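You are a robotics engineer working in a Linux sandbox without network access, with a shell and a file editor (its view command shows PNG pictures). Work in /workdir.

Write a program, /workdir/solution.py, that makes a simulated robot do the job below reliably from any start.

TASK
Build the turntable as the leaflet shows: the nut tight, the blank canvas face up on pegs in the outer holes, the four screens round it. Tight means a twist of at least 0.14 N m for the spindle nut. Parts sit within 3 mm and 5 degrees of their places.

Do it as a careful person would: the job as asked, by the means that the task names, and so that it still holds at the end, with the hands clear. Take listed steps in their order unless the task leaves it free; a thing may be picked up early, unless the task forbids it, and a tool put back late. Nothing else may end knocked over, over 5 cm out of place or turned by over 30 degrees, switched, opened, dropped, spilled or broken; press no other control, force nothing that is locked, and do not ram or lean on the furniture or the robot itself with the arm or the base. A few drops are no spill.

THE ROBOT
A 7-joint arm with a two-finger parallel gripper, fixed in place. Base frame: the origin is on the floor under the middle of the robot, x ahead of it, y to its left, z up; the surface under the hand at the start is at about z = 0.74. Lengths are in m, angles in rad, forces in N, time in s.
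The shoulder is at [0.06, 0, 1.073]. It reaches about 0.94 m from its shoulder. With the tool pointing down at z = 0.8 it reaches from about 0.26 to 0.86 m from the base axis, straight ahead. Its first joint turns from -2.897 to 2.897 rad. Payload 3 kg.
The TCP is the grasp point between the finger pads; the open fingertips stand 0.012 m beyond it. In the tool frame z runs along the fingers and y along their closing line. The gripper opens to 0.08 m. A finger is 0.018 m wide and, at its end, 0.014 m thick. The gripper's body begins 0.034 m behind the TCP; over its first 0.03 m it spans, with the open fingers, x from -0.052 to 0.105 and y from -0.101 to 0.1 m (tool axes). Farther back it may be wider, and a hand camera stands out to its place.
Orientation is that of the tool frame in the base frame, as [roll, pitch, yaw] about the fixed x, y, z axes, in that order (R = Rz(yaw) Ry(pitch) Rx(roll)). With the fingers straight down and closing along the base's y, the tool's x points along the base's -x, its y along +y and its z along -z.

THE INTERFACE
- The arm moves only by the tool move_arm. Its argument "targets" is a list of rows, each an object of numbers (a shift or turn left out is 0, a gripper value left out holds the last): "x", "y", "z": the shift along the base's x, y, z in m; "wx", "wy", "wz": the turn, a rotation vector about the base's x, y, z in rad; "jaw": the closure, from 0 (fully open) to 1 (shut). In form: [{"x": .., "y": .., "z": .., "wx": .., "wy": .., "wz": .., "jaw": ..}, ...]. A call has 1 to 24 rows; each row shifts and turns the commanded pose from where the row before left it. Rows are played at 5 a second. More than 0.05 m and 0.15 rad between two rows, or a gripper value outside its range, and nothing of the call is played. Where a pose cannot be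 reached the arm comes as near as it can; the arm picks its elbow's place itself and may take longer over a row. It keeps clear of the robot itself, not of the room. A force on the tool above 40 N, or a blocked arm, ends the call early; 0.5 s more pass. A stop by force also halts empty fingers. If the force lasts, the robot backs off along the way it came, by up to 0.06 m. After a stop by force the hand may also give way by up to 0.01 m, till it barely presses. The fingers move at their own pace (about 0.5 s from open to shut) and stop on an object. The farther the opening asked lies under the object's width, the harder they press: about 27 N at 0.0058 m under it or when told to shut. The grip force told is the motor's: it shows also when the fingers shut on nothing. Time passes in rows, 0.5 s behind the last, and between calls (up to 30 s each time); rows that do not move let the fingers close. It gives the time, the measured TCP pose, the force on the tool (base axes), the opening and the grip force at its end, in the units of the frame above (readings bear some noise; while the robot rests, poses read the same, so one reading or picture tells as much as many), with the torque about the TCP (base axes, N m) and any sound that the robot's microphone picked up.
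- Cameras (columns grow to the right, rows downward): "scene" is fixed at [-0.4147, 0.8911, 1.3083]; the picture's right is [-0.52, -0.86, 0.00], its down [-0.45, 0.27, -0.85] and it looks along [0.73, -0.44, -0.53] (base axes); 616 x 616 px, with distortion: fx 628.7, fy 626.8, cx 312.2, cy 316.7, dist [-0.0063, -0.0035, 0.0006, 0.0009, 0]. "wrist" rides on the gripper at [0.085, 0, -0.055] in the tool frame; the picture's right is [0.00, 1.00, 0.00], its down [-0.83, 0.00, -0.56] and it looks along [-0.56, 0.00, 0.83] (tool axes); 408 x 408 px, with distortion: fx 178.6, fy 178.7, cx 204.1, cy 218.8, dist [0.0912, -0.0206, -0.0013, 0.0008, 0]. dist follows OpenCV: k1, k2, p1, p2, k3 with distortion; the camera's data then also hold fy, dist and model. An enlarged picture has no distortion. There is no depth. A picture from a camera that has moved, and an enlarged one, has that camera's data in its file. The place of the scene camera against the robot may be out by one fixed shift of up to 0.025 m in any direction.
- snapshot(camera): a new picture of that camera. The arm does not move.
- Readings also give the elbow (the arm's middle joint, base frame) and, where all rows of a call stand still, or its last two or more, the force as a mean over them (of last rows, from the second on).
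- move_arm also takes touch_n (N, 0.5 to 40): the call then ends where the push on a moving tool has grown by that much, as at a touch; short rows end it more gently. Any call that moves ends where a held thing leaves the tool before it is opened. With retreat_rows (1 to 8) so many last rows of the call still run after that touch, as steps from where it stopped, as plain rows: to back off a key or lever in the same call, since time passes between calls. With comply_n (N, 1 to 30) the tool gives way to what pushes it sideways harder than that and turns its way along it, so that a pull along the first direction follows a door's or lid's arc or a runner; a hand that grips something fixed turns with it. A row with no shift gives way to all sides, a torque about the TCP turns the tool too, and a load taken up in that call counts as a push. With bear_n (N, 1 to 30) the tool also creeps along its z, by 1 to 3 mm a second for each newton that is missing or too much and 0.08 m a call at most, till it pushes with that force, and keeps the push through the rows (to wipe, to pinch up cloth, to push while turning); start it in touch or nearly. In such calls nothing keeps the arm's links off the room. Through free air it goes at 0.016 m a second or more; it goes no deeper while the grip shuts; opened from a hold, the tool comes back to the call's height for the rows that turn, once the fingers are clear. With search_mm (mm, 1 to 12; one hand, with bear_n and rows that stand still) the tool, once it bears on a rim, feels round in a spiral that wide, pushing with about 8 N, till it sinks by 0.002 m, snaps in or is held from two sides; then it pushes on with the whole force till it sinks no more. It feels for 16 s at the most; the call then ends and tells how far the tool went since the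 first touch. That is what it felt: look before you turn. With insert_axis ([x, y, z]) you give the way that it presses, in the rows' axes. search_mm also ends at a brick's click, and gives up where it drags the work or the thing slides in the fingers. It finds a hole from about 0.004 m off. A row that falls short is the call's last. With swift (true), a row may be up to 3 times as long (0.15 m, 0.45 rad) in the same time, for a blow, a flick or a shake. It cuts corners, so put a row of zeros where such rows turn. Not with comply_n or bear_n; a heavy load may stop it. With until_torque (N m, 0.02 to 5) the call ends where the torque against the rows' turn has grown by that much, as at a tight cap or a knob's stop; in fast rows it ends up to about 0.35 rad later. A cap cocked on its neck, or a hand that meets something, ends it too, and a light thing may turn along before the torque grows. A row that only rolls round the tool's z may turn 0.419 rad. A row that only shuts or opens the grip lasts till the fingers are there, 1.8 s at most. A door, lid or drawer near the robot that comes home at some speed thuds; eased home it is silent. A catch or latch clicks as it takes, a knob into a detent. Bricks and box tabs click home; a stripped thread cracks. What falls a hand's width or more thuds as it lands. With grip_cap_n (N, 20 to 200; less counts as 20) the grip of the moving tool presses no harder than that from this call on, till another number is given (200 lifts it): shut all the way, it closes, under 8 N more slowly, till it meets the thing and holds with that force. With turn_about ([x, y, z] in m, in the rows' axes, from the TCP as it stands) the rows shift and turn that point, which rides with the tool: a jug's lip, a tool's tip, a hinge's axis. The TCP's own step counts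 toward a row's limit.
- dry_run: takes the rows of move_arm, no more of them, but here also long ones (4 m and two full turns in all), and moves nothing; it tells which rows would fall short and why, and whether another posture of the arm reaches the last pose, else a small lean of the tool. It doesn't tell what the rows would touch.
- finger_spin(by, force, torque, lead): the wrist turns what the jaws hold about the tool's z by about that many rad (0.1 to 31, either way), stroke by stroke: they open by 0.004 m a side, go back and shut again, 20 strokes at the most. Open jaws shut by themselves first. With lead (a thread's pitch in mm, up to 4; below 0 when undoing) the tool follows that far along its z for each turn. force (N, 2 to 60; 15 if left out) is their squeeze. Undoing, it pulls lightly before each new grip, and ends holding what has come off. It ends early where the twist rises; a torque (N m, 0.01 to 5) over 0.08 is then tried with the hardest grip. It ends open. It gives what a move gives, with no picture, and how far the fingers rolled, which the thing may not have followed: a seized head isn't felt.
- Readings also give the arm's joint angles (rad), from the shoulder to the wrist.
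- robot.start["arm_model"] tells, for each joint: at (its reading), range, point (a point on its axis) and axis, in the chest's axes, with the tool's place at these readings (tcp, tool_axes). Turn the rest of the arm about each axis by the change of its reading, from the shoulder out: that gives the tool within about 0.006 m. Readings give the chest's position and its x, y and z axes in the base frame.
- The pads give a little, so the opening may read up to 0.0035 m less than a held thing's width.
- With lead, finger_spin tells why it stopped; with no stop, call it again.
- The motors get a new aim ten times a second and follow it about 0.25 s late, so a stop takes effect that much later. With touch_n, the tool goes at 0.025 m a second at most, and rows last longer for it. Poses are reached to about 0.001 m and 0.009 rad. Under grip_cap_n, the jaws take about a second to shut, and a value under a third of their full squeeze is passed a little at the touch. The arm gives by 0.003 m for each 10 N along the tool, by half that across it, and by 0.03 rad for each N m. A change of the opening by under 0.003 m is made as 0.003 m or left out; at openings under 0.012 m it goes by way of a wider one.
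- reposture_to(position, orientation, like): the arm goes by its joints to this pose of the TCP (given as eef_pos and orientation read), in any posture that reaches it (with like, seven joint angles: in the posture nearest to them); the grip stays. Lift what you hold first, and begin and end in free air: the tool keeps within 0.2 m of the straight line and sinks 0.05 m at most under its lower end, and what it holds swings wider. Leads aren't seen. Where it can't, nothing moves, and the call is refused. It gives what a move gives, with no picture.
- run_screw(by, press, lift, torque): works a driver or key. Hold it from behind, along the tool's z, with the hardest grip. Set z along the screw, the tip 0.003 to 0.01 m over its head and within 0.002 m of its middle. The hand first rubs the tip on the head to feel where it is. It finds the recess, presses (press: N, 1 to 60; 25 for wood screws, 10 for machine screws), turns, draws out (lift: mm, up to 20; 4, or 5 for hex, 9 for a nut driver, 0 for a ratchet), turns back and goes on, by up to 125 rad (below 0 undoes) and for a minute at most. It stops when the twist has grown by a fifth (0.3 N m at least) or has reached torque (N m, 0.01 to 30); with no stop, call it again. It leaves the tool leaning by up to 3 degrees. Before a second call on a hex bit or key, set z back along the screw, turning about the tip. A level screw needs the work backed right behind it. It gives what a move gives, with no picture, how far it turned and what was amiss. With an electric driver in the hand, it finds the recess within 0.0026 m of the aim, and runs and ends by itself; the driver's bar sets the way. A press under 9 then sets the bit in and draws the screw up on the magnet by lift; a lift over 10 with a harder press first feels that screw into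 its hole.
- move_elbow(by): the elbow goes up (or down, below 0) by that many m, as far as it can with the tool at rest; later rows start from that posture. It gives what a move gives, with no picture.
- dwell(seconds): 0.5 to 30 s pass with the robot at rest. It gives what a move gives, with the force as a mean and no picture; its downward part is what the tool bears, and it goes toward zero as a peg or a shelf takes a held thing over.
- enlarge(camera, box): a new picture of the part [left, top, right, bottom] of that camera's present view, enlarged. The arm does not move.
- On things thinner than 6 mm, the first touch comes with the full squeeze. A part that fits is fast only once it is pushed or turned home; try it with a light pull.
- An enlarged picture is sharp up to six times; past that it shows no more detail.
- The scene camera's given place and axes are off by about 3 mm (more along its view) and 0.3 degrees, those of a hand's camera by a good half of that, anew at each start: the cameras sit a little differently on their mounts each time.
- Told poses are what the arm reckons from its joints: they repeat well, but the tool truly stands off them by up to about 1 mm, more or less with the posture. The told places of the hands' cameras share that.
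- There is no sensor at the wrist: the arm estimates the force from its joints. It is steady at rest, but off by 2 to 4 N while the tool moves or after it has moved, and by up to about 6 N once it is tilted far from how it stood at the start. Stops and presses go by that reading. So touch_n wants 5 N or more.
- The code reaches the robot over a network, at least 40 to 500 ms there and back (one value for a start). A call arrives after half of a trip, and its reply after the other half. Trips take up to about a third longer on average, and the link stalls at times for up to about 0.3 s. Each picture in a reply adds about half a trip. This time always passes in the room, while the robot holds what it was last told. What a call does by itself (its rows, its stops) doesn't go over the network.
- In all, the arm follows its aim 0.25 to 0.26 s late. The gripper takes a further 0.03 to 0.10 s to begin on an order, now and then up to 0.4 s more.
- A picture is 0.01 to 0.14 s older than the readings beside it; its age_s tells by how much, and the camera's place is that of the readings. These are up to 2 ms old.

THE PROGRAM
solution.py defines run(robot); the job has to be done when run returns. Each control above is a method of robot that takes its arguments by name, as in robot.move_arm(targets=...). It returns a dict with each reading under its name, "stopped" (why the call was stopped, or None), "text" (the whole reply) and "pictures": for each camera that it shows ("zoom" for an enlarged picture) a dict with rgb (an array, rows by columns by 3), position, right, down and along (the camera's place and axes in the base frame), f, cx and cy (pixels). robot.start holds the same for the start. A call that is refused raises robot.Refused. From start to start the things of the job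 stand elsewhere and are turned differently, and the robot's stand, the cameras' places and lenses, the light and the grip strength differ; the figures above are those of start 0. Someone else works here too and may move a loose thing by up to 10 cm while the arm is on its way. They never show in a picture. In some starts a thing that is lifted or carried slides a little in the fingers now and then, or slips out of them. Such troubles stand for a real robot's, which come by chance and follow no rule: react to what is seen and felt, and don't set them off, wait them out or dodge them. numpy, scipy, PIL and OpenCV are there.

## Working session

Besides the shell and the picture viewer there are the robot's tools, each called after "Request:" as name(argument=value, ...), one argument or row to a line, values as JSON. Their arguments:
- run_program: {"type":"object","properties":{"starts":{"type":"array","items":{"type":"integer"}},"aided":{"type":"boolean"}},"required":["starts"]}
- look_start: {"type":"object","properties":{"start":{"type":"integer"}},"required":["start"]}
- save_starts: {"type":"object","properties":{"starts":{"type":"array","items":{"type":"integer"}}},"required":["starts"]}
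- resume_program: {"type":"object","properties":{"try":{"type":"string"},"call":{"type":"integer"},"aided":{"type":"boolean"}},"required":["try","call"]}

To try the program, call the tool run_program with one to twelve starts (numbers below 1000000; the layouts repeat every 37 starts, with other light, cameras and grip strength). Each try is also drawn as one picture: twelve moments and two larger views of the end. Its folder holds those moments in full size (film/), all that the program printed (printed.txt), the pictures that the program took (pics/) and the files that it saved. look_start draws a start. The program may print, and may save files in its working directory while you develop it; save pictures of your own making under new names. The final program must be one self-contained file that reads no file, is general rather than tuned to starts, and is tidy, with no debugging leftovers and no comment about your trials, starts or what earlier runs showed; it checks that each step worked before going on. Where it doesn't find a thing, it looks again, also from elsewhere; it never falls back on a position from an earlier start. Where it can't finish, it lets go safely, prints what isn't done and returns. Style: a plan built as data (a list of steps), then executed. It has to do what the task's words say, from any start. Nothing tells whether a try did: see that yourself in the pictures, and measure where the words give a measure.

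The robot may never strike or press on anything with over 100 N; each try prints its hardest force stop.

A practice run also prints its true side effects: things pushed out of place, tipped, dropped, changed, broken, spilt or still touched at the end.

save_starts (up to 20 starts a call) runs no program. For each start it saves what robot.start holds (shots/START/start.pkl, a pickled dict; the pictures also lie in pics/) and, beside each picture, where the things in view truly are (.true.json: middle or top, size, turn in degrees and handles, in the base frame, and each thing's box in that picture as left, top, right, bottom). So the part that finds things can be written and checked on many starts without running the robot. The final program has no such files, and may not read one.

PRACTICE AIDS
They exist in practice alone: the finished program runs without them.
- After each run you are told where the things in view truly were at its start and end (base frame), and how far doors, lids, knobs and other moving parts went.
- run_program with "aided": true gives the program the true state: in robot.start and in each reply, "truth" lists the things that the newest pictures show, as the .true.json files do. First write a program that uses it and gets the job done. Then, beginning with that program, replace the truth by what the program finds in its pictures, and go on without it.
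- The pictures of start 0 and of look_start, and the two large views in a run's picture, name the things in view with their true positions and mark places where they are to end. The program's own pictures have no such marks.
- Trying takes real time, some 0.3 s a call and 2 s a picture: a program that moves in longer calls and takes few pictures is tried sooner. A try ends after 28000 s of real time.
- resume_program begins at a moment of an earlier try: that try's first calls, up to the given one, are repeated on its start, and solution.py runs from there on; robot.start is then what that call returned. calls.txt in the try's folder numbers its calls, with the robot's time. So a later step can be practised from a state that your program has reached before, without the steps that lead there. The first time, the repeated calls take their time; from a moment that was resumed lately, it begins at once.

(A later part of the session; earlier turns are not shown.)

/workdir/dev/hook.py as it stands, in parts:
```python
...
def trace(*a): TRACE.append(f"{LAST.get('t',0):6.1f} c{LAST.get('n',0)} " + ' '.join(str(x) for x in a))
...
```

```bash
cd /workdir && cat src/h_building.py src/i_canvas.py src/j_screens.py src/z_run.py
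```

```text
# ---------------------------------------------------------------- the turntable

SPINDLE_TOP = 72 * MM


class Builder(Worker):
    """The steps of the leaflet."""

    def need(self, name):
        if name not in self.things:
            raise Trouble(f"the {name} is not found")
        return self.things[name]

    def prepare(self):
        """Measures how the camera sits on the hand, then finds the parts."""
        self.arm.error, share = camera_error(self.arm.finger_pictures())
        if share < 0.25:
            self.arm.go(shift(z=0.05) @ self.arm.tool @ turn(z=0.5))
            raise Trouble("the fingers are not seen clearly")
        self.look_over_table()

    def measure_base(self):
        base, pictures = self.need("base"), []
        headings = yaw_of(base.pose) + np.arange(4) * np.pi / 2
        self.visit(*[pointing_down(at(base.pose) + 0.19 * UP, heading) for heading in headings])
        pictures = [self.arm.picture(carry(base.pose, post) + 0.03 * UP, 0.045) for post in grid(*[(-0.12, 0.12)] * 2, (0,))]
        self.locate(base, pictures, leeway(base), 0, self.mounted, least=0.2)

    def aim_by(self, guide, seat):
        """Measures a mounted part anew, for a seat that goes along with it."""
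        relative, turns = inv(guide.pose) @ seat, guide.name in self.turning()

        def aim(pictures):
            points = corners(guide) if turns else carry(guide.pose, [(0, 0, 0.04), (0, 0, SPINDLE_TOP)])
            middle = at(guide.pose @ relative)
            pictures.append(self.picture(np.clip(points, middle - 0.07, middle + 0.07), 8 * MM if turns else 14 * MM))
            self.locate(guide, pictures, np.r_[1.5 * MM, 1.5 * MM, 0.4 * MM, 0, 0, 0.03 * turns],
                        3 * MM * (len(pictures) == 1), self.turning() if turns else self.mounted, least=0.22)
            return guide.pose @ relative
        return aim

    def seat(self, stance, entry, aim, beyond=2.5 * MM):
        """Lowers the load into its seat, with new looks and more feeling if it is held up."""
        for attempt in range(3):
            seat = self.bring(stance, entry, aim)
            left = self.lower(seat, beyond)
            if left > 2 * MM:
                left = self.lower(seat, beyond, force=12)
            if left < 2 * MM:
                return seat
            self.arm.go(shift(z=entry + 0.02 - left) @ self.arm.tool, speed=0.04)
        raise Trouble(f"the {self.load.thing.name} does not go home")

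    def sits(self, thing, seat, play=0.0, within=2.2 * MM):
        """Whether a picture shows the thing in the seat; play is how far it may lie to the side."""
        seen = Thing(thing.name, thing.shape, seat)
        picture = self.arm.picture(corners(seen) if play else extent(seen))
        others = [t for t in self.around(seen) if t is not thing]
        if play:
            snap(seen, [picture], others, play, play * 8, blur=2.5)
        spread = np.r_[MM + play, MM + play, 2 * MM, 0.02, 0.02, 0.04 * bool(kind_of(thing.name).period)]
        share = fit(seen, [picture], spread, others)
        off = untwist(inv(seat) @ seen.pose)
        return share > 0.38 and np.linalg.norm(off[:3]) < within and np.linalg.norm(off[3:]) < 4 * DEG

    def confirm(self, thing, **tolerance):
        """Checks that a thing sits where it was put, and counts it as mounted."""
        for aside in (0, 0.03, -0.06):
            self.arm.go(shift(z=abs(aside) / 2) @ self.arm.tool @ shift(y=aside))
            if self.sits(thing, thing.pose, **tolerance):
                return self.mounted.append(thing.name)
        raise Trouble(f"the {thing.name} does not sit right")

    def thread_on(self, name, height, guide="spindle", quarters=(0,), drop=0.0):
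        """Puts a part on the spindle, at a height over the table, turned by quarters from its guide."""
        thing, axle, guide = self.need(name), self.things["spindle"].pose, self.things[guide]
        yaw = yaw_of(guide.pose)
        goals = [flat(*at(axle) + (height + drop) * UP, yaw + k * np.pi / 2) for k in quarters]
        stance = self.fetch(thing, goals)
        seat = self.seat(stance, SPINDLE_TOP - height - drop, self.aim_by(guide, stance.pose), 0 if drop else 2.5 * MM)
        self.release(shift(z=-drop) @ seat)
        self.confirm(thing)

    def tighten_nut(self, torque):
        arm, nut, axle = self.arm, self.need("nut"), self.things["spindle"].pose
        upright = [grip for grip in grips_for(nut) if grip.pose[2, 2] < -0.9999]
        stance = self.fetch(nut, [axle @ shift(z=SPINDLE_TOP - MM)], upright)
        seat = self.seat(stance, MM, self.aim_by(self.things["spindle"], stance.pose))
        self.load = None
        for _ in range(6):
            stopped = arm.note(arm.robot.finger_spin(by=20, force=15, torque=torque, lead=1.25))
            if stopped and "torque asked" in stopped:
                break
        else:
            raise Trouble("the nut does not get tight")
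        nut.pose = seat @ shift(z=-7 * MM)
        arm.go(shift(z=0.045) @ arm.tool)
        self.confirm(nut)

    def holes(self):
        """The outer holes of the cross that have no peg yet, as the arm and the peg's pose there."""
        seats = [(self.things[name], shift(x, 0, 24 * MM)) for name in ("yellow arm", "orange arm") for x in (-0.08, 0.08)]
        pegs = [at(self.things[name].pose) for name in PEGS if name in self.mounted]
        return [(bar, hole) for bar, hole in seats if all(np.linalg.norm(at(bar.pose @ hole) - peg) > 0.03 for peg in pegs)]

    def turning(self):
        return [name for name in self.mounted if name not in ("base", "spindle", "nut", *SCREENS)]

    def insert_peg(self):
        holes = self.holes()
        goals = [bar.pose @ hole for bar, hole in holes]
        pegs = [self.things[name] for name in PEGS if name in self.things and name not in self.mounted]
        if not pegs:
            raise Trouble("no loose peg is found")
        pegs.sort(key=lambda peg: not lies(peg))
        plans = ((peg, self.room(peg).transfer(peg, goals, self.arm.joints)) for peg in pegs)
        peg = next((peg for peg, plan in plans if plan and plan[1].cost < 4), pegs[0])
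        stance = self.fetch(peg, goals)
        self.release(self.seat(stance, 13 * MM, self.aim_by(holes[stance.goal][0], stance.pose), 1.5 * MM))
        self.confirm(peg)

    def recover(self, attempt):
        """Frees the hand and looks over the table again."""
        arm = self.arm
        if self.load and not self.holds():
            self.load = None
        if not self.load:
            arm.jaws(max(arm.width, 0.015) + 4 * MM)
        arm.go(shift(z=0.06) @ arm.tool, speed=0.05)
        if self.load and self.load.thing.shape is not SCREEN:
            self.put_back()
        if self.things:
            self.look_over_table(attempt * 12 * DEG)


# ---------------------------------------------------------------- the canvas

STAND_EDGE = shift(65 * MM), 19 * DEG


def side_grip(side):
    """The tool in the canvas's frame: from -x, off the middle, with the camera looking at that corner."""
    return from_axes((0, side, 0), (0, 0, side), (1, 0, 0), (-63 * MM, side * 49 * MM, CANVAS_THICK / 2))


def peg_line(grip):
    """The line on which a tipped canvas touches the two pegs that are farthest from the hand."""
    return turn(z=-np.sign(grip[1, 3]) * np.pi / 4) @ shift(60.5 * MM), 21 * DEG


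def tipped(rest, hinge, share=1.0):
    """A canvas tipped from its rest by a share of the angle; a hinge is a frame and an angle about its y."""
    frame, angle = hinge
    return rest @ frame @ turn(y=share * angle) @ inv(frame)


def tipping(rest, hinge, grip, count=18):
    """The hand's poses and openings from beside a level canvas to a flat grip on the tipped one.

    The gripper's body is too wide for a level grip so near the table. So the hand comes in steeply,
    and flattens as its lower pad raises the canvas's edge.
    """
    below = -np.sign(grip[2, 1])

    def hand(share, drop=0.0, slack=2.5 * MM):
        pitch = (1 - share) * 45 * DEG
        opening = (CANVAS_THICK + 18 * MM * np.sin(pitch) + slack) / np.cos(pitch)
        heel = tipped(rest, hinge, share) @ grip @ shift(0, below * CANVAS_THICK / 2, -6 * MM)
        return shift(z=-drop) @ heel @ turn(x=-below * pitch) @ shift(0, -below * opening / 2, 6 * MM), opening

    under, wide = hand(0, 4 * MM, 12 * MM)
    outside = shift(*-28 * MM * rest[:3, 0]) @ under
    return [(outside, wide), (under, wide), hand(0, 2 * MM, 7 * MM), *map(hand, np.linspace(0, 1, count))]


class CanvasLayer(Builder):
    """Takes the canvas from its stand to the pegs."""

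    def way_cost(self, rest, hinge, grip, near):
        """What a tipping way costs, and the postures above its open and its shut end."""
        room, way = self.room(self.things["canvas"]), tipping(rest, hinge, grip, 4)
        tools = [shift(z=HOVER) @ way[0][0], *[tool for tool, _ in way], shift(z=HOVER) @ way[-1][0]]
        crowded = crowding(np.min([room.hand_gaps([tool], opening, opening, RISE[:1])[0] for tool, opening in way], axis=0))
        cost, posture = room.reach(tools, near) if np.isfinite(crowded) else (np.inf, None)
        return crowded + cost, posture

    def canvas_seat(self, quarters):
        return self.things["yellow arm"].pose @ flat(0, 0, 34 * MM, quarters * np.pi / 2)

    def plan_canvas(self):
        """The best way to take the canvas: its pose, the grip, the arm's posture and the side of the cross."""
        plans, near = [], self.arm.joints
        for grip in map(side_grip, (-1, 1)):
            puts = [self.way_cost(self.canvas_seat(k), peg_line(grip), grip, near)[0] for k in range(4)]
            for rest in (self.stand_pose() @ turn(z=k * np.pi) for k in range(2)):
                cost, posture = self.way_cost(rest, STAND_EDGE, grip, near)
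                plans.append((cost + min(puts), rest, grip, posture, np.argmin(puts)))
        cost, *plan = min(plans, key=lambda plan: plan[0])
        if np.isinf(cost):
            raise Trouble("there is no way to take the canvas")
        return plan

    def take_canvas(self, canvas, grip, posture):
        arm, pictures = self.arm, []
        arm.jaws(tipping(canvas.pose, STAND_EDGE, grip)[0][1])
        self.travel(posture)
        for height, within in ((HOVER, 8 * MM), (0.04, 2 * MM)):
            arm.go(shift(z=height) @ tipping(canvas.pose, STAND_EDGE, grip)[0][0], 10 * MM)
            pictures.append(arm.picture(corners(canvas)))
            self.locate(canvas, pictures, leeway(canvas), within, ["stand"])
        (outside, _), (under, _), *raising = tipping(canvas.pose, STAND_EDGE, grip)
        arm.go(outside, MM, touch_n=8)
        arm.go(under, MM, touch_n=8)
        arm.follow(raising, touch_n=15)
        arm.jaws(0, grip_cap_n=40)
        if not CANVAS_THICK / 2 < arm.width < CANVAS_THICK + 3 * MM:
            raise Trouble("the fingers did not get the canvas")
        self.load = Load(canvas, Grip(grip, arm.width, 0.02), canvas.pose)
        arm.go(shift(z=0.05) @ arm.tool, speed=0.05)

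    def level_canvas(self, seat, hinge):
        """Sets the tipped canvas on its hinge line, lets it down and draws the fingers out."""
        arm, load = self.arm, self.load
        if self.lower(seat, 0, force=6) > 5 * MM:
            raise Trouble("the canvas is held up")
        rest = seat @ inv(tipped(np.eye(4), hinge))
        (outside, _), *way = tipping(rest, hinge, load.grip.pose)
        load.thing.pose, self.load = rest, None
        arm.follow(way[::-1], touch_n=15)
        arm.go(outside, touch_n=8)
        arm.go(shift(z=0.07) @ arm.tool)

    def lay_canvas(self):
        arm, canvas = self.arm, self.need("canvas")
        canvas.pose, grip, posture, quarters = self.plan_canvas()
        self.take_canvas(canvas, grip, posture)
        rest, hinge = self.canvas_seat(quarters), peg_line(grip)
        seat, posture = tipped(rest, hinge), self.way_cost(rest, hinge, grip, arm.joints)[1]
        stance = Stance(0, seat, arm.chain.solve(shift(z=HOVER) @ seat @ grip, posture)[0], 0)
        guide = self.things[("orange arm", "yellow arm")[quarters % 2]]
        self.level_canvas(self.bring(stance, 16 * MM, self.aim_by(guide, seat)), hinge)
        self.mounted.append("canvas")

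    def put_back(self):
        load = self.load
        if load.thing.shape is not CANVAS:
            return super().put_back()
        seat = tipped(load.source, STAND_EDGE)
        self.visit(shift(z=HOVER) @ seat @ load.grip.pose)
        self.arm.go(shift(z=0.02) @ seat @ load.grip.pose, FINE)
        return self.level_canvas(seat, STAND_EDGE)

    def look_down(self, height=0.2):
        """Brings the hand over the middle of the turntable."""
        base = self.things["base"].pose
        self.visit(*[base @ turn(z=k * np.pi / 2) @ pointing_down((0.02, 0, height), 0) for k in range(4)])

    def nudge(self, side):
        """Pushes the canvas's -x side into line, with a finger on either side of the peg."""
        arm = self.arm
        tools = [side @ pointing_down((-84.1 * MM, 0, 16 * MM), heading) for heading in (0, np.pi)]
        back = shift(*-12 * MM * side[:3, 0])
        self.visit(*[shift(z=0.06) @ back @ tool for tool in tools])
        tool = min(tools, key=lambda tool: -tool[:3, 0] @ arm.tool[:3, 0])
        arm.go(back @ tool, FINE, touch_n=7)
        arm.move(tool, speed=0.02, touch_n=7)
        arm.go(back @ arm.tool)
        arm.go(shift(z=0.06) @ arm.tool)

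    def centre_canvas(self):
        canvas = self.things["canvas"]
        self.arm.jaws(0.07)
        self.look_down()
        if not self.sits(canvas, canvas.pose, play=7 * MM, within=1.7 * MM):
            for k in range(4):
                self.nudge(self.canvas_seat(k))
            self.look_down()
            if not self.sits(canvas, canvas.pose, play=7 * MM, within=2.5 * MM):
                raise Trouble("the canvas does not sit right")


# ---------------------------------------------------------------- the screens

BASE_SLOTS = [turn(z=k * np.pi / 2) @ shift(0, 124.2 * MM, 14 * MM) for k in range(4)]
POST_HEIGHT = 50 * MM


class ScreenSetter(CanvasLayer):
    """Takes the screens from their rack to the slots of the base."""

    def find_screens(self):
        """Tells the screens in the rack apart, from close above it."""
        rack = self.need("rack")
        self.visit(*[rack.pose @ turn(z=a) @ pointing_down((x, 0, 0.2), 0) for a in (0, np.pi) for x in (-0.05, -0.1)])
        pictures = [self.arm.picture(corners(rack), 0.04)]
        self.locate(rack, pictures, leeway(rack), 0.045)
        rack.shape = BARE_RACK
        self.things.update({name: Thing(name, SCREEN, rack.pose @ slot) for name, slot in zip(SCREENS, RACK_SLOTS)})

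    def aim_at_slot(self, seat):
        base = self.things["base"]
        relative = inv(base.pose) @ seat

        def aim(pictures):
            posts = carry(base.pose @ relative, grid((-0.124, 0.124), (0,), (0, POST_HEIGHT)))
            pictures += [self.picture(posts, 0.02), self.picture(posts[:2], 0.02)]
            self.locate(base, pictures, np.r_[1.5 * MM, 1.5 * MM, 0.4 * MM, 0, 0, 0.005],
                        3 * MM * (len(pictures) == 2), self.mounted)
            return base.pose @ relative
        return aim

    def set_screen(self):
        base = self.things["base"]
        standing = [at(self.things[name].pose) for name in SCREENS if name in self.mounted]
        goals = [base.pose @ slot for slot in BASE_SLOTS]
        goals = [goal for goal in goals if all(np.linalg.norm(at(goal) - other) > 0.05 for other in standing)]
        screens = [self.things[name] for name in SCREENS if name in self.things and name not in self.mounted]
        screen = self.load.thing if self.load else screens[0]
        stance = self.fetch(screen, goals)
        self.release(self.seat(stance, POST_HEIGHT, self.aim_at_slot(stance.pose)))
        self.arm.go(shift(*0.5 * (at(base.pose) - at(screen.pose))[:2], 0.04) @ self.arm.tool)
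        self.confirm(screen, play=2.5 * MM, within=5 * MM)

    def inspect(self):
        """Looks once more at the canvas and the screens, and takes the hand away."""
        self.arm.jaws(0.08)
        self.look_down(0.3)
        wrong = [name for name in ("canvas", *SCREENS)
                 if not self.sits(self.things[name], self.things[name].pose, play=2.5 * MM, within=5 * MM)]
        if wrong:
            raise Trouble("not seen in place: " + ", ".join(wrong))


PLAN = [
    ("find the parts", Builder.prepare, {}),
    ("measure the base", Builder.measure_base, {}),
    ("slide ring on the spindle", Builder.thread_on, dict(name="slide ring", height=14 * MM, drop=19 * MM)),
    ("hub on the ring", Builder.thread_on, dict(name="hub", height=26 * MM)),
    ("yellow arm in the hub", Builder.thread_on, dict(name="yellow arm", height=40 * MM, guide="hub", quarters=(0, 1))),
    ("orange arm across it", Builder.thread_on, dict(name="orange arm", height=40 * MM, guide="yellow arm", quarters=(1,))),
    ("collar on the cross", Builder.thread_on, dict(name="collar", height=54 * MM)),
    ("nut tight", Builder.tighten_nut, dict(torque=0.2)),
    *[(f"peg {k} in an outer hole", Builder.insert_peg, {}) for k in (1, 2, 3, 4)],
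    ("canvas on the pegs", ScreenSetter.lay_canvas, {}),
    ("canvas between the cones", ScreenSetter.centre_canvas, {}),
    ("measure the base again", Builder.measure_base, {}),
    ("find the screens", ScreenSetter.find_screens, {}),
    *[(f"screen {k} in its slots", ScreenSetter.set_screen, {}) for k in (1, 2, 3, 4)],
    ("last look", ScreenSetter.inspect, {}),
]
ATTEMPTS = 4


def run(robot):
    builder = ScreenSetter(robot)
    for index, (title, step, arguments) in enumerate(PLAN):
        for attempt in range(ATTEMPTS):
            try:
                if attempt:
                    builder.recover(attempt - 1)
                step(builder, **arguments)
                break
            except Trouble as trouble:
                print(f"{title}: {trouble}")
        else:
            print("Not done: " + "; ".join(title for title, _, _ in PLAN[index:]))
            return
```

```bash
cd /workdir && cat dev/hook.py dev/sumrun.py dev/resume.py dev/fits.py dev/V.py dev/sub.py dev/t_plan.py dev/t_hand.py dev/t_scr.py; ls; ls runs 2>/dev/null | tail -30
```

```text
# ---- development hook
import pickle, time, traceback, sys
LOG = []; FITS = []; TAG = ['']; EXTRA = {}; TRACE = []; LAST = {}
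def trace(*a): TRACE.append(f"{LAST.get('t',0):6.1f} c{LAST.get('n',0)} " + ' '.join(str(x) for x in a))
class Spy:
    def __init__(s, r): s.r = r; s.start = r.start; s.Refused = r.Refused
    def __getattr__(s, n):
        def call(**k):
            r = getattr(s.r, n)(**k); LAST['n'] = LAST.get('n', 0) + 1; LAST['t'] = r.get('time_s', LAST.get('t', 0))
            if r.get('truth'): LAST['truth'] = r['truth']
            odd = {a: b for a, b in r.items() if b and a not in ('time_s','eef_pos','orientation','force','torque','width','finger_force','joint angles','elbow','chest position','chest axes','text','pictures','truth','mean force','mean torque','stops so far') and not a.startswith(('joints allow','stopped in row'))}
            if odd.get('stopped'): odd['stopped'] = odd['stopped'][:60]
            if odd: trace('   ', n, odd, 'tcp', np.round(r.get('eef_pos', 0), 4), 'F', r.get('force'), 'w', r.get('width'))
            return r
        return call
_crop = Arm.crop
def _logged(self, middle, size):
    p = _crop(self, middle, size); p.n = len(LOG); p.truth = LAST.get('truth')
    LOG.append(dict(rgb=cv2.imencode('.png', np.uint8(p.rgb))[1], f=p.f, centre=p.centre, tool=p.tool, mount=p.mount, opening=p.opening, error=self.error, q=self.joints, tag=TAG[0], truth=p.truth))
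    return p
Arm.crop = _logged
_fit = fit
def fit(thing, pictures, spread, others=(), axes=None, **k):
    before = thing.pose; sh = _fit(thing, pictures, spread, others, axes, **k)
    who = sys._getframe(1).f_code.co_name
    if who not in ('settle', 'find_in_hand'): report(who, thing, before, pictures, sh, others, axes)
    return sh
_fih = find_in_hand
def find_in_hand(thing, picture):
    before = thing.pose; sh = _fih(thing, picture); report('see_load', thing, before, [picture], sh, (), picture.tool); return sh
def report(who, thing, before, pictures, sh, others, axes):
    if 1:
        who = sys._getframe(3).f_code.co_name if who == 'locate' else who
        W = LAST['b'].things.get(thing.name); ref = W.pose if W is not None and W is not thing else before
        if who == 'see_load': ref = pictures[-1].tool @ inv(LAST['b'].load.grip.pose)
        F = axes if who == 'see_load' else moved_to(axes if axes is not None else np.eye(4), at(ref)); d = untwist(inv(F) @ thing.pose @ inv(ref) @ F)
        tr = ''
        if pictures[-1].truth:
            c = carry(thing.pose, (thing.shape.corners.min(0) + thing.shape.corners.max(0)) / 2)
            t = min(pictures[-1].truth, key=lambda t: np.linalg.norm(c - t['centre']))
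            if thing.name != 'spindle': tr = f"| true-est {((t['centre'] - c) * 1e3).round(1)} tilt {t['tilt']}"
        trace(f'{who} {thing.name} p{pictures[-1].n} sh {sh:.2f} d', (d[:3] * 1e3).round(1), (d[3:] / DEG).round(1), 'at', at(thing.pose).round(4), tr)
        FITS.append(dict(who=who, solids=thing.shape.solids if thing.name == 'canvas' else None, name=thing.name, pose=thing.pose, ref=ref, pics=[p.n for p in pictures], share=sh, others=[(t.name, t.pose) for t in others]))
def _wrap(cls, name, after=None):
    f = getattr(cls, name)
    def g(self, *a, **k):
        LAST['b'] = self; TAG[0] = name
        try: r = f(self, *a, **k)
        except Trouble as e: trace('!!', name, e); raise
        if after: trace(name, after(self, r, *a, **k))
        return r
    setattr(cls, name, g)
_wrap(Worker, '__init__')
_wrap(Worker, 'look_over_table', lambda b, r, *a: ' '.join(f"{n}{'(L)' * int(lies(t))}{at(t.pose)[:2].round(3)}" for n, t in b.things.items() if n not in b.mounted))
_wrap(Worker, 'lower', lambda b, r, *a, **k: f'left {r*1e3:.1f}')
_wrap(Worker, 'take', lambda b, r, t, g, s: f'{t.name} lean {np.arctan2(-g.pose[2,0],-g.pose[2,2])/DEG:.0f} cost {s.cost:.1f} w {b.arm.width} F {b.arm.reply["finger_force"]}')
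_wrap(CanvasLayer, 'take_canvas', lambda b, *a: f'w {b.arm.width} F {b.arm.reply["finger_force"]}')
for _n in ('travel', 'release', 'move_aside'): _wrap(Worker, _n)
_wrap(CanvasLayer, 'nudge', lambda b, *a: f'F {b.arm.reply["force"]}')
_run = run
def run(robot):
    np.set_printoptions(precision=4, suppress=True, linewidth=170)
    t0 = time.process_time()
    try: _run(Spy(robot))
    except BaseException: trace(traceback.format_exc()); print(traceback.format_exc()[-600:])
    finally:
        trace('cpu', time.process_time() - t0)
        b = LAST['b']
        pickle.dump(dict(log=LOG, fits=FITS, things=[(n, t.pose) for n, t in b.things.items()], mounted=b.mounted, **EXTRA), open('log.pkl', 'wb')); open('trace.txt', 'w').write('\n'.join(TRACE) + '\n')
# usage: sumrun.py NNN : notable lines of each try
import glob,sys,re
for d in sorted(glob.glob(f'/workdir/runs/{sys.argv[1]}*')):
    print('==',d.split('/')[-1]); n=0
    for l in open(d+'/trace.txt'):
        m=re.search(r'(\w+) ([a-z 0-9]+) p\d+ sh ([\d.]+) d \[(.*?)\] \[(.*?)\]',l); show=False
        if m:
            t=[abs(float(x)) for x in m[4].split()]; r=[abs(float(x)) for x in m[5].split()]
            n+=m[1]=='see_load'
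            show=float(m[3])<.36 or (m[1]=='see_load' and (max(t)>1.8 or max(r)>1.5)) or (m[1] in('aim','sits') and (max(t)>2.5 or max(r)>2.5) and m[2]!='canvas') or max(t)>6
            l=re.sub(r' at \[.*?\]','',l)
        elif 'lower left' in l: show=float(l.split()[-1])>1.8
        elif 'stopped' in l: show='changed by as much' not in l and 'torque asked' not in l; l=l.replace("move_arm {'stopped': ",'')
        elif '!!' in l or 'Error' in l or 'cpu' in l or 'move_aside' in l: show=True
        if show: print(re.sub(r' +',' ',l.strip())[:150])

def restore(robot, run, cls):
    import pickle
    D = pickle.load(open(f'/workdir/runs/{run}/log.pkl', 'rb')); b = cls(robot)
    b.arm.error = D['log'][-1]['error']; b.mounted = D['mounted']
    SH = lambda n: {'spindle': SPINDLE, 'stand': STAND, 'screen': SCREEN, 'rack': RACK}.get(n.rstrip(' 1234')) or kind_of(n).shape
    b.things = {n: Thing(n, SH(n), T) for n, T in D['things']}
    return b
# usage: fits.py run pic... : draws the fits that used these pictures last
exec(open('dev/V.py').read())
D=pickle.load(open(glob.glob(f'runs/{sys.argv[1]}/log.pkl')[0],'rb')); ims=[]
SH=lambda n:{'spindle':SPINDLE,'stand':STAND,'screen':SCREEN,'rack':BARE_RACK}.get(n.rstrip(' 1234')) or kind_of(n).shape
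for n in map(int,sys.argv[2:]):
    p=mkpic(D['log'][n]); F=[f for f in D['fits'] if f['pics'][-1]==n] or [f for f in D['fits'] if n in f['pics']]
    im=draw(p,[Thing(f['name'],Shape(*f['solids']) if f.get('solids') else SH(f['name']),f['pose']) for f in F],[Thing(a,SH(a),b) for f in F[:1] for a,b in f['others']] if len(F)==1 else [],gain=1.2)
    cv2.putText(im,f"{n} "+' '.join(f"{f['name']} {f['share']:.2f}" for f in F[:2]),(8,28),0,.9,(255,255,0),2); ims.append(im)
sheet(ims,min(4,len(ims)) if len(ims)!=6 else 3,size=450 if len(ims)>3 and len(ims)!=6 else 560)
import glob,pickle,sys,time,os,json
sys.path.insert(0,'/workdir/dev')
from show import sheet
for f in sorted(glob.glob('/workdir/src/[a-y]_*.py')): exec(compile(open(f).read(),f,'exec'))
np.set_printoptions(precision=4,suppress=True,linewidth=170)
def mkpic(e,error=None):
    p=Picture.__new__(Picture)
    p.rgb=np.float32(cv2.imdecode(e['rgb'],1)); p.f=e['f']; p.centre=e['centre']; p.tool=e['tool']; p.mount=e['mount']; p.opening=e['opening']; p._tensors={}; p.held=[]
    p.correct(e['error'] if error is None else error); p.tag=e['tag']; p.q=e['q']; return p
def load(run):
    D=pickle.load(open(glob.glob(f'/workdir/runs/{run}/log.pkl')[0],'rb')); E=D['log'][-1]['error']
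    return [mkpic(e,E) for e in D['log']],D
def draw(pic,things,others=(),k=2,gain=1,crop=None):
    im=cv2.resize(np.uint8(np.clip(255*(pic.rgb/255)**(1/gain),0,255)),None,fx=k,fy=k,interpolation=cv2.INTER_CUBIC)
    for t in things:
        pts,n=outline(t,pic,others,spacing=5)
        for u in (pic.project(pts)+.5)*k-.5: cv2.circle(im,tuple(np.int32(u*16)),14,(0,255,255),-1,cv2.LINE_AA,4)
    return im
def true_thing(t):
    n=t['name']; c=t['centre']; y=t['yaw']*DEG
    S={'turntable base':BASE,'slide ring':RING,'hub':HUB,'yellow arm':YELLOW,'orange arm':ORANGE,'brass collar':COLLAR,'spindle nut':NUT,'canvas peg':PEG,'blank canvas':CANVAS,'splash screen':SCREEN}[n]
    if n=='canvas peg': return Thing(n,S,flat(*c,y-np.pi/2)@turn(y=np.pi/2) if t['tilt']>45 else flat(*c,y))
    return Thing(n,S,flat(c[0],c[1],t['foot_top_z'][0],y))
def truths(s): return [true_thing(t) for t in json.load(open(f'/workdir/shots/{s%37}/pics/000_scene.true.json'))['things']]
def sub(f,a,b,n=1):
    f='/workdir/src/'+f if '/' not in f else f
    s=open(f).read(); assert s.count(a)==n,(f,a,s.count(a)); open(f,'w').write(s.replace(a,b))
exec(open('dev/V.py').read())
NM={'turntable base':'base','blank canvas':'canvas','spindle nut':'nut','brass collar':'collar','canvas peg':'peg','splash screen':'screen'}
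def world(s):
    st=pickle.load(open(f'shots/{s}/start.pkl','rb')); T=truths(s); W={}; n={}
    for t in T:
        t.name=NM.get(t.name,t.name)
        if t.name in('peg','screen'): n[t.name]=n.get(t.name,0)+1; t.name+=f' {n[t.name]}'
        W[t.name]=t
    cv=W['canvas']; ty=0 if abs(wrap(yaw_of(cv.pose),np.pi/2))<.3 else np.pi/4
    F=flat(*at(cv.pose)[:2],TABLE,ty); cv.pose=F@shift(z=.05)
    W['holder']=Thing('holder',HOLDER,F@flat(.11,-.555,0,np.pi/2)); W['stand']=Thing('stand',STAND,cv.pose)
    W['leaflet']=Thing('leaflet',LEAFLET,F@flat(.245,-.24,0,-np.pi/2))
    if os.path.exists(f'/tmp/known{s}.pkl'):
        K=pickle.load(open(f'/tmp/known{s}.pkl','rb')); W['leaflet'].pose=dict(K)['leaflet']
        for t in W.values():
            if t.shape is PEG and lies(t):
                p=min((p for n_,p in K if n_=='peg'),key=lambda p:np.linalg.norm(at(p)-at(t.pose)))
                if p[:3,2]@t.pose[:3,2]<0: t.pose=t.pose@turn(y=np.pi)
    W['base'].pose=moved_to(W['base'].pose,(*at(W['base'].pose)[:2],TABLE))
    W['spindle']=Thing('spindle',SPINDLE,W['base'].pose)
    return st,W
if __name__=='__main__':
  for s in map(int,sys.argv[1:]):
    st,W=world(s); ch=Chain(st); q=np.array(st['joint angles']); B=W['base'].pose; out=[]; t0=time.time()
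    holes=[B@turn(z=k*np.pi/2)@shift(.08,0,.064) for k in range(4)]
    sides=[B@turn(z=k*np.pi/2)@shift(0,.1242,.014) for k in range(4)]
    pegs=sorted([n for n in W if n.startswith('peg')],key=lambda n:not lies(W[n]))
    for name,goals in [('slide ring',[B@shift(z=.034)]),('hub',[B@shift(z=.026)]),('yellow arm',[B@flat(0,0,.04,a) for a in (0,np.pi/2)]),('orange arm',None),('collar',[B@shift(z=.054)]),('nut',[B@shift(z=.064)])]+[(n,holes) for n in pegs]+[(f'screen {k}',sides) for k in (1,2,3,4)]:
        if goals is None: goals=[W['yellow arm'].pose@turn(z=np.pi/2)]
        if name=='screen 1': W['canvas'].pose=B@shift(z=.074)
        t=W[name]; R=Room(ch,[x for x in W.values() if x is not t]); g=grips_for(t)
        if name=='nut': g=[x for x in g if x.pose[2,2]<-.9999]
        r=R.transfer(t,goals,q,g); sl=np.linalg.norm(R.way_out(t))*1e3
        nm=name[:3]+('L' if lies(t) else '')
        if r is None: out.append(f'{nm} NONE(r={np.linalg.norm(at(t.pose)[:2]-ch.shoulder[:2]):.2f})'); k=0
        else:
            grip,take,put=r; k=put.goal; q=put.posture
            lean=np.arctan2(-grip.pose[2,0],-grip.pose[2,2])/DEG
            if abs(lean)>1 or take.cost>2.5 or sl or (grip.opening-grip.width<.01 and name[:3]!='scr'): out.append(f'{nm} {lean:.0f}d{"n" if grip.opening-grip.width<.01 else ""} {take.cost:.1f}/{put.cost:.1f}'+(f' slide{sl:.0f}' if sl else ''))
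        t.pose=goals[k]@(shift(z=-.02) if name=='slide ring' else np.eye(4))
        if len(goals)>2 or name[:3] in('peg','scr'): goals.pop(k)
    print(s,f'{time.time()-t0:.0f}s',' | '.join(out),flush=True)
exec(open('dev/V.py').read())
SH=lambda n:{'spindle':SPINDLE,'stand':STAND}.get(n) or kind_of(n).shape
def cases(which):
    C=[]
    if 's' in which:
        D=pickle.load(open('runs/024_start20/log.pkl','rb'))
        for n,g in D['hand']:
            p=mkpic(D['log'][n]); C.append((f'scr{n}',p,'screen',SCREEN,p.tool@inv(g),D['log'][n]['truth']))
    if 'c' in which:
        for run,ns in (('020_start20',(2,6,11)),('021_start20',(2,4))):
            D=pickle.load(open(f'runs/{run}/log.pkl','rb'))
            for n in ns:
                n+=3*(run[:3]=='020'); p=mkpic(D['log'][n]); C.append((f'can{n}',p,'canvas',slab(p.opening+.25*MM),p.tool@inv(side_grip(-1)),D['log'][n]['truth']))
    if 'p' in which:
        for run in ('018_start17','018_start20'):
            D=pickle.load(open(f'runs/{run}/log.pkl','rb'))
            for f in [f for f in D['fits'] if f['who']=='see_load'][::2]:
                n=f['pics'][-1]; C.append((f"{f['name'][:6]}{n}",mkpic(D['log'][n]),f['name'],SH(f['name']),f['ref'],D['log'][n]['truth']))
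    return C
def err(thing,truth):
    c=carry(thing.pose,(thing.shape.corners.min(0)+thing.shape.corners.max(0))/2); t=min(truth,key=lambda t:np.linalg.norm(c-t['centre'])); return t['centre']-c
def test(est,which,trials=4,amp=(6,14,8),verbose=True):
    rng=np.random.default_rng(0); bad=tot=0; t0=time.time()
    for tag,p,name,shape,pose,truth in cases(which):
        out=[]; pads=p.tool@shift(z=3*MM)
        for k in range(trials):
            d=np.zeros(3) if k==0 else rng.uniform((-1,-1,-1),(1,.2,1))*amp*(MM,MM,DEG)
            if tag in('scr74','scr79','scr84','scr89') and k: d[1]+=20*MM
            th=Thing(name,shape,pads@shift(d[0],0,d[1])@turn(y=d[2])@inv(pads)@pose); sh=est(th,p)
            e=p.tool[:3,:3].T@err(th,truth)*1e3; a=untwist(inv(p.tool)@th.pose@inv(pose)@p.tool)[4]/DEG
            out.append(f'{e[0]:5.1f}{e[2]:5.1f} a{a:5.1f} {sh:.2f}'); tot+=1; bad+=np.abs(e).max()>2.2
        if verbose: print(f'{tag:10s}',' |'.join(out))
    print('bad',bad,'of',tot,f'{(time.time()-t0)/tot:.2f}s each')
exec(open('dev/t_plan.py').read().split("if __name__")[0])
for s in map(int,sys.argv[1:]):
    st,W=world(s); ch=Chain(st); q=np.array(st['joint angles']); B=W['base'].pose; out=[]; t0=time.time()
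    W={n:t for n,t in W.items() if n not in PARTS}; W['canvas'].pose=B@shift(z=.074)
    sides=[B@turn(z=k*np.pi/2)@shift(0,.1242,.014) for k in range(4)]
    for name in SCREENS:
        t=W[name]; R=Room(ch,[x for x in W.values() if x is not t]); r=R.transfer(t,sides,q)
        if r is None: out.append(f'NONE(r={np.linalg.norm(at(t.pose)[:2]-ch.shoulder[:2]):.2f})'); k=0
        else:
            grip,take,put=r; k=put.goal; q=put.posture
            lean=np.arctan2(-grip.pose[2,0],-grip.pose[2,2])/DEG
            hi=[np.isnan(ch.solve(shift(z=.135)@x.pose@grip.pose,x.posture)[0,0]) for x in (take,put)]
            out.append(f'{lean:.0f}d{grip.pose[0,3]*1e3:.0f} {take.cost:.1f}{"!"*int(hi[0])}/{put.cost:.1f}{"!"*int(hi[1])}')
        t.pose=sides.pop(k)
    print(s,ch.shoulder.round(2),f'{time.time()-t0:.0f}s',' | '.join(out),flush=True)
__pycache__
dev
pics
runs
shots
solution.py
src
start0
016_start29
016_start3
016_start31
016_start32
016_start4
016_start7
017_start17
017_start20
018_start17
018_start20
019_start20
020_start20
021_start20
022_start15
022_start20
023_start20
024_start20
025_start20
026_start16
026_start17
026_start36
026_start8
027_start0
027_start1
027_start10
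027_start11
027_start12
027_start2
027_start5
027_start9
```

View /workdir/start0/pics/000_scene.png

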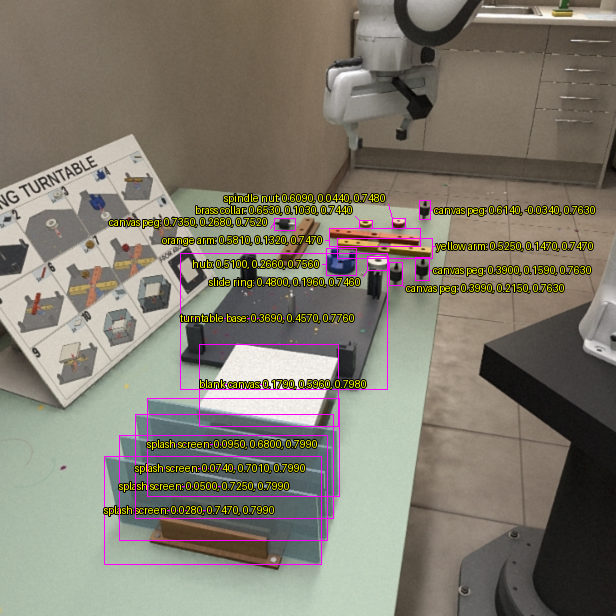

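```bash
cd /workdir && cat > /tmp/z.py <<'E'
import glob,re,numpy as np,collections
S=collections.defaultdict(list)
for f in glob.glob('runs/02[67]*/trace.txt'):
    for l in open(f):
        m=re.search(r'c\d+ (\w+) ([a-z 0-9]+) p\d+ sh ([\d.]+) d \[(.*?)\] \[(.*?)\].*true-est \[(.*?)\]',l)
        if m and float(m[3])>.3: S[m[1],m[2].rstrip(' 1234')].append([float(x) for x in m[6].split()]+[float(m[3])])
for k,v in sorted(S.items()):
    v=np.array(v); 
    if k[0]!='check_neighbours': print(k,len(v),'med',np.median(v,0).round(2),'p90abs',np.percentile(np.abs(v[:,:3]),90,axis=0).round(1),'minshare',v[:,3].min())
E
python /tmp/z.py; grep -h "left the tool" -B2 -A3 runs/0*/trace.txt | cut -c1-190 | head -70
```

```text
('aim', 'base') 64 med [0.2  0.   2.8  0.69] p90abs [0.8 1.  3.3] minshare 0.56
('aim', 'hub') 17 med [ 0.4  -0.1  -0.5   0.55] p90abs [0.9 0.6 0.7] minshare 0.36
('aim', 'orange arm') 28 med [ 0.    0.4  -0.3   0.57] p90abs [0.7 0.8 0.6] minshare 0.43
('aim', 'yellow arm') 58 med [ 0.2  -0.05 -0.3   0.67] p90abs [0.8 0.8 0.7] minshare 0.56
('find_screens', 'rack') 7 med [-9.7  10.7   0.    0.52] p90abs [11.1 12.8  0.5] minshare 0.45
('measure_base', 'base') 19 med [ 0.   -0.1   3.5   0.75] p90abs [1.  0.9 3.9] minshare 0.46
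('see_load', 'canvas') 14 med [-0.75  0.7   0.55  0.77] p90abs [2.4 2.2 1.3] minshare 0.68
('see_load', 'collar') 22 med [-0.25 -0.2   0.    0.68] p90abs [0.8 0.7 0.8] minshare 0.61
('see_load', 'hub') 33 med [ 0.1   0.   -0.4   0.63] p90abs [0.8 0.8 0.9] minshare 0.44
('see_load', 'nut') 26 med [ 0.4   0.15 -0.3   0.51] p90abs [1.2 0.8 1.2] minshare 0.45
('see_load', 'orange arm') 23 med [ 0.2  -0.1  -0.1   0.64] p90abs [0.6 0.9 0.7] minshare 0.53
('see_load', 'peg') 87 med [ 0.1  -0.1  -0.1   0.59] p90abs [0.7 0.8 0.8] minshare 0.45
('see_load', 'screen') 94 med [ 0.1   0.   -1.1   0.85] p90abs [0.9 1.1 2.6] minshare 0.66
('see_load', 'slide ring') 38 med [ 0.   -0.2  -0.4   0.68] p90abs [1.1 0.8 1.2] minshare 0.51
('see_load', 'yellow arm') 40 med [ 0.35  0.   -0.3   0.66] p90abs [0.9 0.6 0.8] minshare 0.57
('sits', 'canvas') 27 med [-0.1  -0.1   0.1   0.91] p90abs [0.6 0.9 0.7] minshare 0.81
('sits', 'collar') 10 med [ 0.65 -0.1  -1.4   0.51] p90abs [1.9 0.5 2.5] minshare 0.47
('sits', 'hub') 11 med [ 0.6   0.2  -0.7   0.61] p90abs [1.  0.7 1. ] minshare 0.51
('sits', 'nut') 9 med [ 0.2   0.8  -0.2   0.41] p90abs [0.6 1.1 1. ] minshare 0.35
('sits', 'orange arm') 7 med [0.3  0.5  0.   0.68] p90abs [0.5 0.7 0.7] minshare 0.61
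('sits', 'peg') 28 med [-0.05 -0.05 -0.4   0.6 ] p90abs [0.6 1.  1. ] minshare 0.46
('sits', 'screen') 73 med [ 0.1   0.   -0.1   0.64] p90abs [1.1 1.4 0.8] minshare 0.41
('sits', 'slide ring') 12 med [ 0.4   0.4  -0.95  0.8 ] p90abs [1.  1.1 1.3] minshare 0.71
('sits', 'yellow arm') 9 med [ 0.1 -0.2 -0.4  0.7] p90abs [0.6 0.6 0.9] minshare 0.31
('take', 'collar') 16 med [-0.55 -0.4  -0.25  0.62] p90abs [1.2 1.  0.7] minshare 0.51
('take', 'hub') 23 med [ 0.1 -0.1 -0.6  0.6] p90abs [1.2 0.7 1. ] minshare 0.48
('take', 'nut') 16 med [ 0.15 -0.4   0.75  0.36] p90abs [0.8 1.1 1. ] minshare 0.33
('take', 'orange arm') 14 med [-0.2  -0.2  -0.25  0.63] p90abs [0.5 0.6 0.6] minshare 0.54
('take', 'peg') 58 med [ 0.   -0.1  -0.4   0.69] p90abs [0.6 1.  0.9] minshare 0.47
('take', 'screen') 60 med [ 0.2  -0.2   0.05  0.76] p90abs [3.2 2.4 0.7] minshare 0.57
('take', 'slide ring') 30 med [-0.1   0.1  -0.8   0.71] p90abs [0.8 0.8 1.3] minshare 0.53
('take', 'yellow arm') 40 med [ 0.2   0.   -0.25  0.68] p90abs [2.7 1.8 1. ] minshare 0.36
('take_canvas', 'canvas') 14 med [-0.05  0.3  -0.15  0.8 ] p90abs [0.9 0.6 0.6] minshare 0.71
 177.2 c148 take orange arm p58 sh 0.71 d [-0.1  0.2 -0.2] [-0.  0. -0.] at [0.6498 0.0676 0.7396] | true-est [ 0.2 -0.6  0.4] tilt 0
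 185.0 c153 take orange arm lean 0 cost 0.2 w 0.0235
 186.8 c154     reposture_to {'stopped': 'the held thing left the tool; the commanded pose is now the '} tcp [0.5243 0.2336 0.8381] F [-3.3, 7.7, 4.0] w 0.0
 186.8 c154 !! travel the arm was the held thing left the tool; the commanded pose is now the measured one
 210.7 c188 look_over_table leaflet[0.38  0.674] holder[0.579 0.28 ] rack[-0.009  0.714] stand[0.108 0.596] canvas[0.108 0.596] orange arm[0.585 0.18 ] nut[0.528 0.042] collar[0.509 0.116] p
 222.4 c191 check_neighbours nut p83 sh 0.57 d [-0.4  0.3  0. ] [-0. -0.  0.] at [0.5278 0.0424 0.7401] | true-est [ 0.2 -0.4  0.4] tilt 0
 222.4 c191 check_neighbours collar p83 sh 0.73 d [-0.1 -0.5 -0. ] [0. 0. 0.] at [0.509  0.1157 0.7401] | true-est [-0.   0.3 -0.6] tilt 0
--
 267.9 c230     move_arm {'stopped': 'stopped in row 3: the force on the tool changed by as much a'} tcp [0.218  0.2853 0.8694] F [0.1, 1.5, 1.4] w 0.002
 267.9 c230 lower left 18.7
 274.4 c234     move_arm {'stopped': 'stopped in row 3: the held thing left the tool; the commande'} tcp [0.2177 0.2848 0.951 ] F [0.0, -0.3, 2.5] w 0.0
 274.4 c234 !! travel the hand was stopped in row 3: the held thing left the tool; the commanded pose is now the measured one
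 274.4 c234 cpu 20.123253216
--
 230.2 c238 take yellow arm p111 sh 0.60 d [-2.5  0.9 -1. ] [0.  0.  0.1] at [0.5944 0.1511 0.7417] | true-est [ 2.6  0.9 -1.7] tilt 0
 232.8 c240 take yellow arm p112 sh 0.65 d [ 1.2 -0.  -1.4] [0. 0. 0.] at [0.5951 0.1521 0.7403] | true-est [ 1.9 -0.1 -0.3] tilt 0
 242.6 c248     move_arm {'stopped': 'stopped in row 5: the held thing left the tool; the commande'} tcp [0.5718 0.1172 0.7838] F [-0.6, 0.5, -1.2] w 0.0017
 242.6 c248 !! take the yellow arm has left the fingers
 262.9 c282 look_over_table leaflet[0.53 0.62] holder[0.648 0.28 ] rack[0.06  0.712] stand[0.177 0.594] canvas[0.177 0.594] yellow arm[0.59 0.15] orange arm[0.808 0.242] nut[0.658 0.06 ] col
 276.3 c286 check_neighbours nut p137 sh 0.54 d [-0.8  0.4 -0. ] [0. 0. 0.] at [0.657  0.0601 0.7402] | true-est [ 2.  -0.1  0.7] tilt 0
--
 288.8 c299 see_load yellow arm p140 sh 0.66 d [-1.2  0.   0.5] [ 0.1 -0.1  0.1] at [0.5914 0.1507 0.7691] | true-est [ 0.5 -0.7  0.9] tilt 0
 288.8 c299 take yellow arm lean 0 cost 0.5 w 0.0236 F 41.3
 292.7 c301     reposture_to {'stopped': 'the held thing left the tool; the commanded pose is now the '} tcp [0.4474 0.2978 0.8599] F [-0.5, 1.9, -1.7] w 0.0
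 292.7 c301 !! travel the arm was the held thing left the tool; the commanded pose is now the measured one
 292.7 c301 cpu 48.723962539
--
 306.8 c257 see_load collar p102 sh 0.65 d [-0.7 -0.   0. ] [0.2 0.3 0. ] at [0.5194 0.0804 0.7698] | true-est [-0.4 -0.4  0.7] tilt 0
 306.8 c257 take collar lean 0 cost 0.3 w 0.0271 F 24.6
 311.4 c259     reposture_to {'stopped': 'the held thing left the tool; the commanded pose is now the ', 'heard': 'thud'} tcp [0.4775 0.277  0.8489] F [-0.7, 2.2, 0.7] w 0.0
 311.4 c259 !! travel the arm was the held thing left the tool; the commanded pose is now the measured one
 335.1 c293 look_over_table leaflet[0.351 0.678] holder[0.578 0.351] rack[-0.009  0.783] stand[0.109 0.665] canvas[0.109 0.665] nut[0.665 0.144] collar[0.481 0.28 ] peg 1[0.559 0.372] peg 2[
 352.1 c297 check_neighbours peg 1 p127 sh 0.72 d [-0.  -0.4 -0.1] [ 0. -0.  0.] at [0.559  0.3716 0.7716] | true-est [-0.  -0.6 -0.2] tilt 0
 352.1 c297 check_neighbours peg 3 p127 sh 0.80 d [ 1.3 -1.1 -0.1] [ 0. -0. -0.] at [0.5671 0.1193 0.7626] | true-est [-1.1  0.7 -0.2] tilt 0
--
  37.4 c51 take slide ring p33 sh 0.74 d [-1.1 -2.   1.3] [-0. -0.  0.] at [0.5163 0.2447 0.7411] | true-est [-0.3  0.3 -1.1] tilt 0
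  39.4 c53 take slide ring p34 sh 0.68 d [ 0.4 -0.1 -0.5] [0. 0. 0.] at [0.5166 0.2446 0.7405] | true-est [-0.6  0.4 -0.5] tilt 0
  47.2 c59     move_arm {'stopped': 'stopped in row 5: the held thing left the tool; the commande'} tcp [0.517  0.2448 0.7846] F [-0.8, 0.0, -1.3] w 0.0
  47.2 c59 !! take the slide ring has left the fingers
  66.9 c93 look_over_table leaflet[0.61  0.652] holder[0.758 0.318] rack[0.167 0.753] stand[0.285 0.635] canvas[0.285 0.635] yellow arm[0.656 0.222] orange arm[0.68 0.16] hub[0.89  0.176] sl
  79.3 c96 check_neighbours yellow arm p59 sh 0.79 d [-0.3  0.3  0.4] [-0. -0.  0.] at [0.6558 0.2218 0.7406] | true-est [-0.8  0.2 -0.6] tilt 0
--
  87.0 c104 see_load slide ring p62 sh 0.72 d [ 0.4 -0.   0.5] [0.2 0.2 0.1] at [0.5214 0.2451 0.7711] | true-est [-0.4  0.9 -1.1] tilt 0
  87.0 c104 take slide ring lean 0 cost 0.3 w 0.04 F 26.2
  91.3 c106     reposture_to {'stopped': 'the held thing left the tool; the commanded pose is now the '} tcp [0.4587 0.465  0.8884] F [0.0, 0.1, -0.3] w 0.0
  91.3 c106 !! travel the arm was the held thing left the tool; the commanded pose is now the measured one
 110.9 c140 look_over_table leaflet[0.61  0.652] holder[0.758 0.318] rack[0.167 0.753] stand[0.285 0.635] canvas[0.285 0.635] yellow arm[0.656 0.222] orange arm[0.68 0.16] hub[0.89  0.176] s
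 124.6 c144 take slide ring p87 sh 0.95 d [-1.8  0.4  1.3] [-0. -0. -0.] at [0.4587 0.4618 0.7552] | true-est [-0.7 -0.8 -1.2] tilt 0
 126.2 c146 take slide ring p88 sh 0.90 d [-0.1  0.2  0.3] [ 0. -0.  0.] at [0.4585 0.4616 0.7555] | true-est [-0.5 -0.6 -1.5] tilt 0
```

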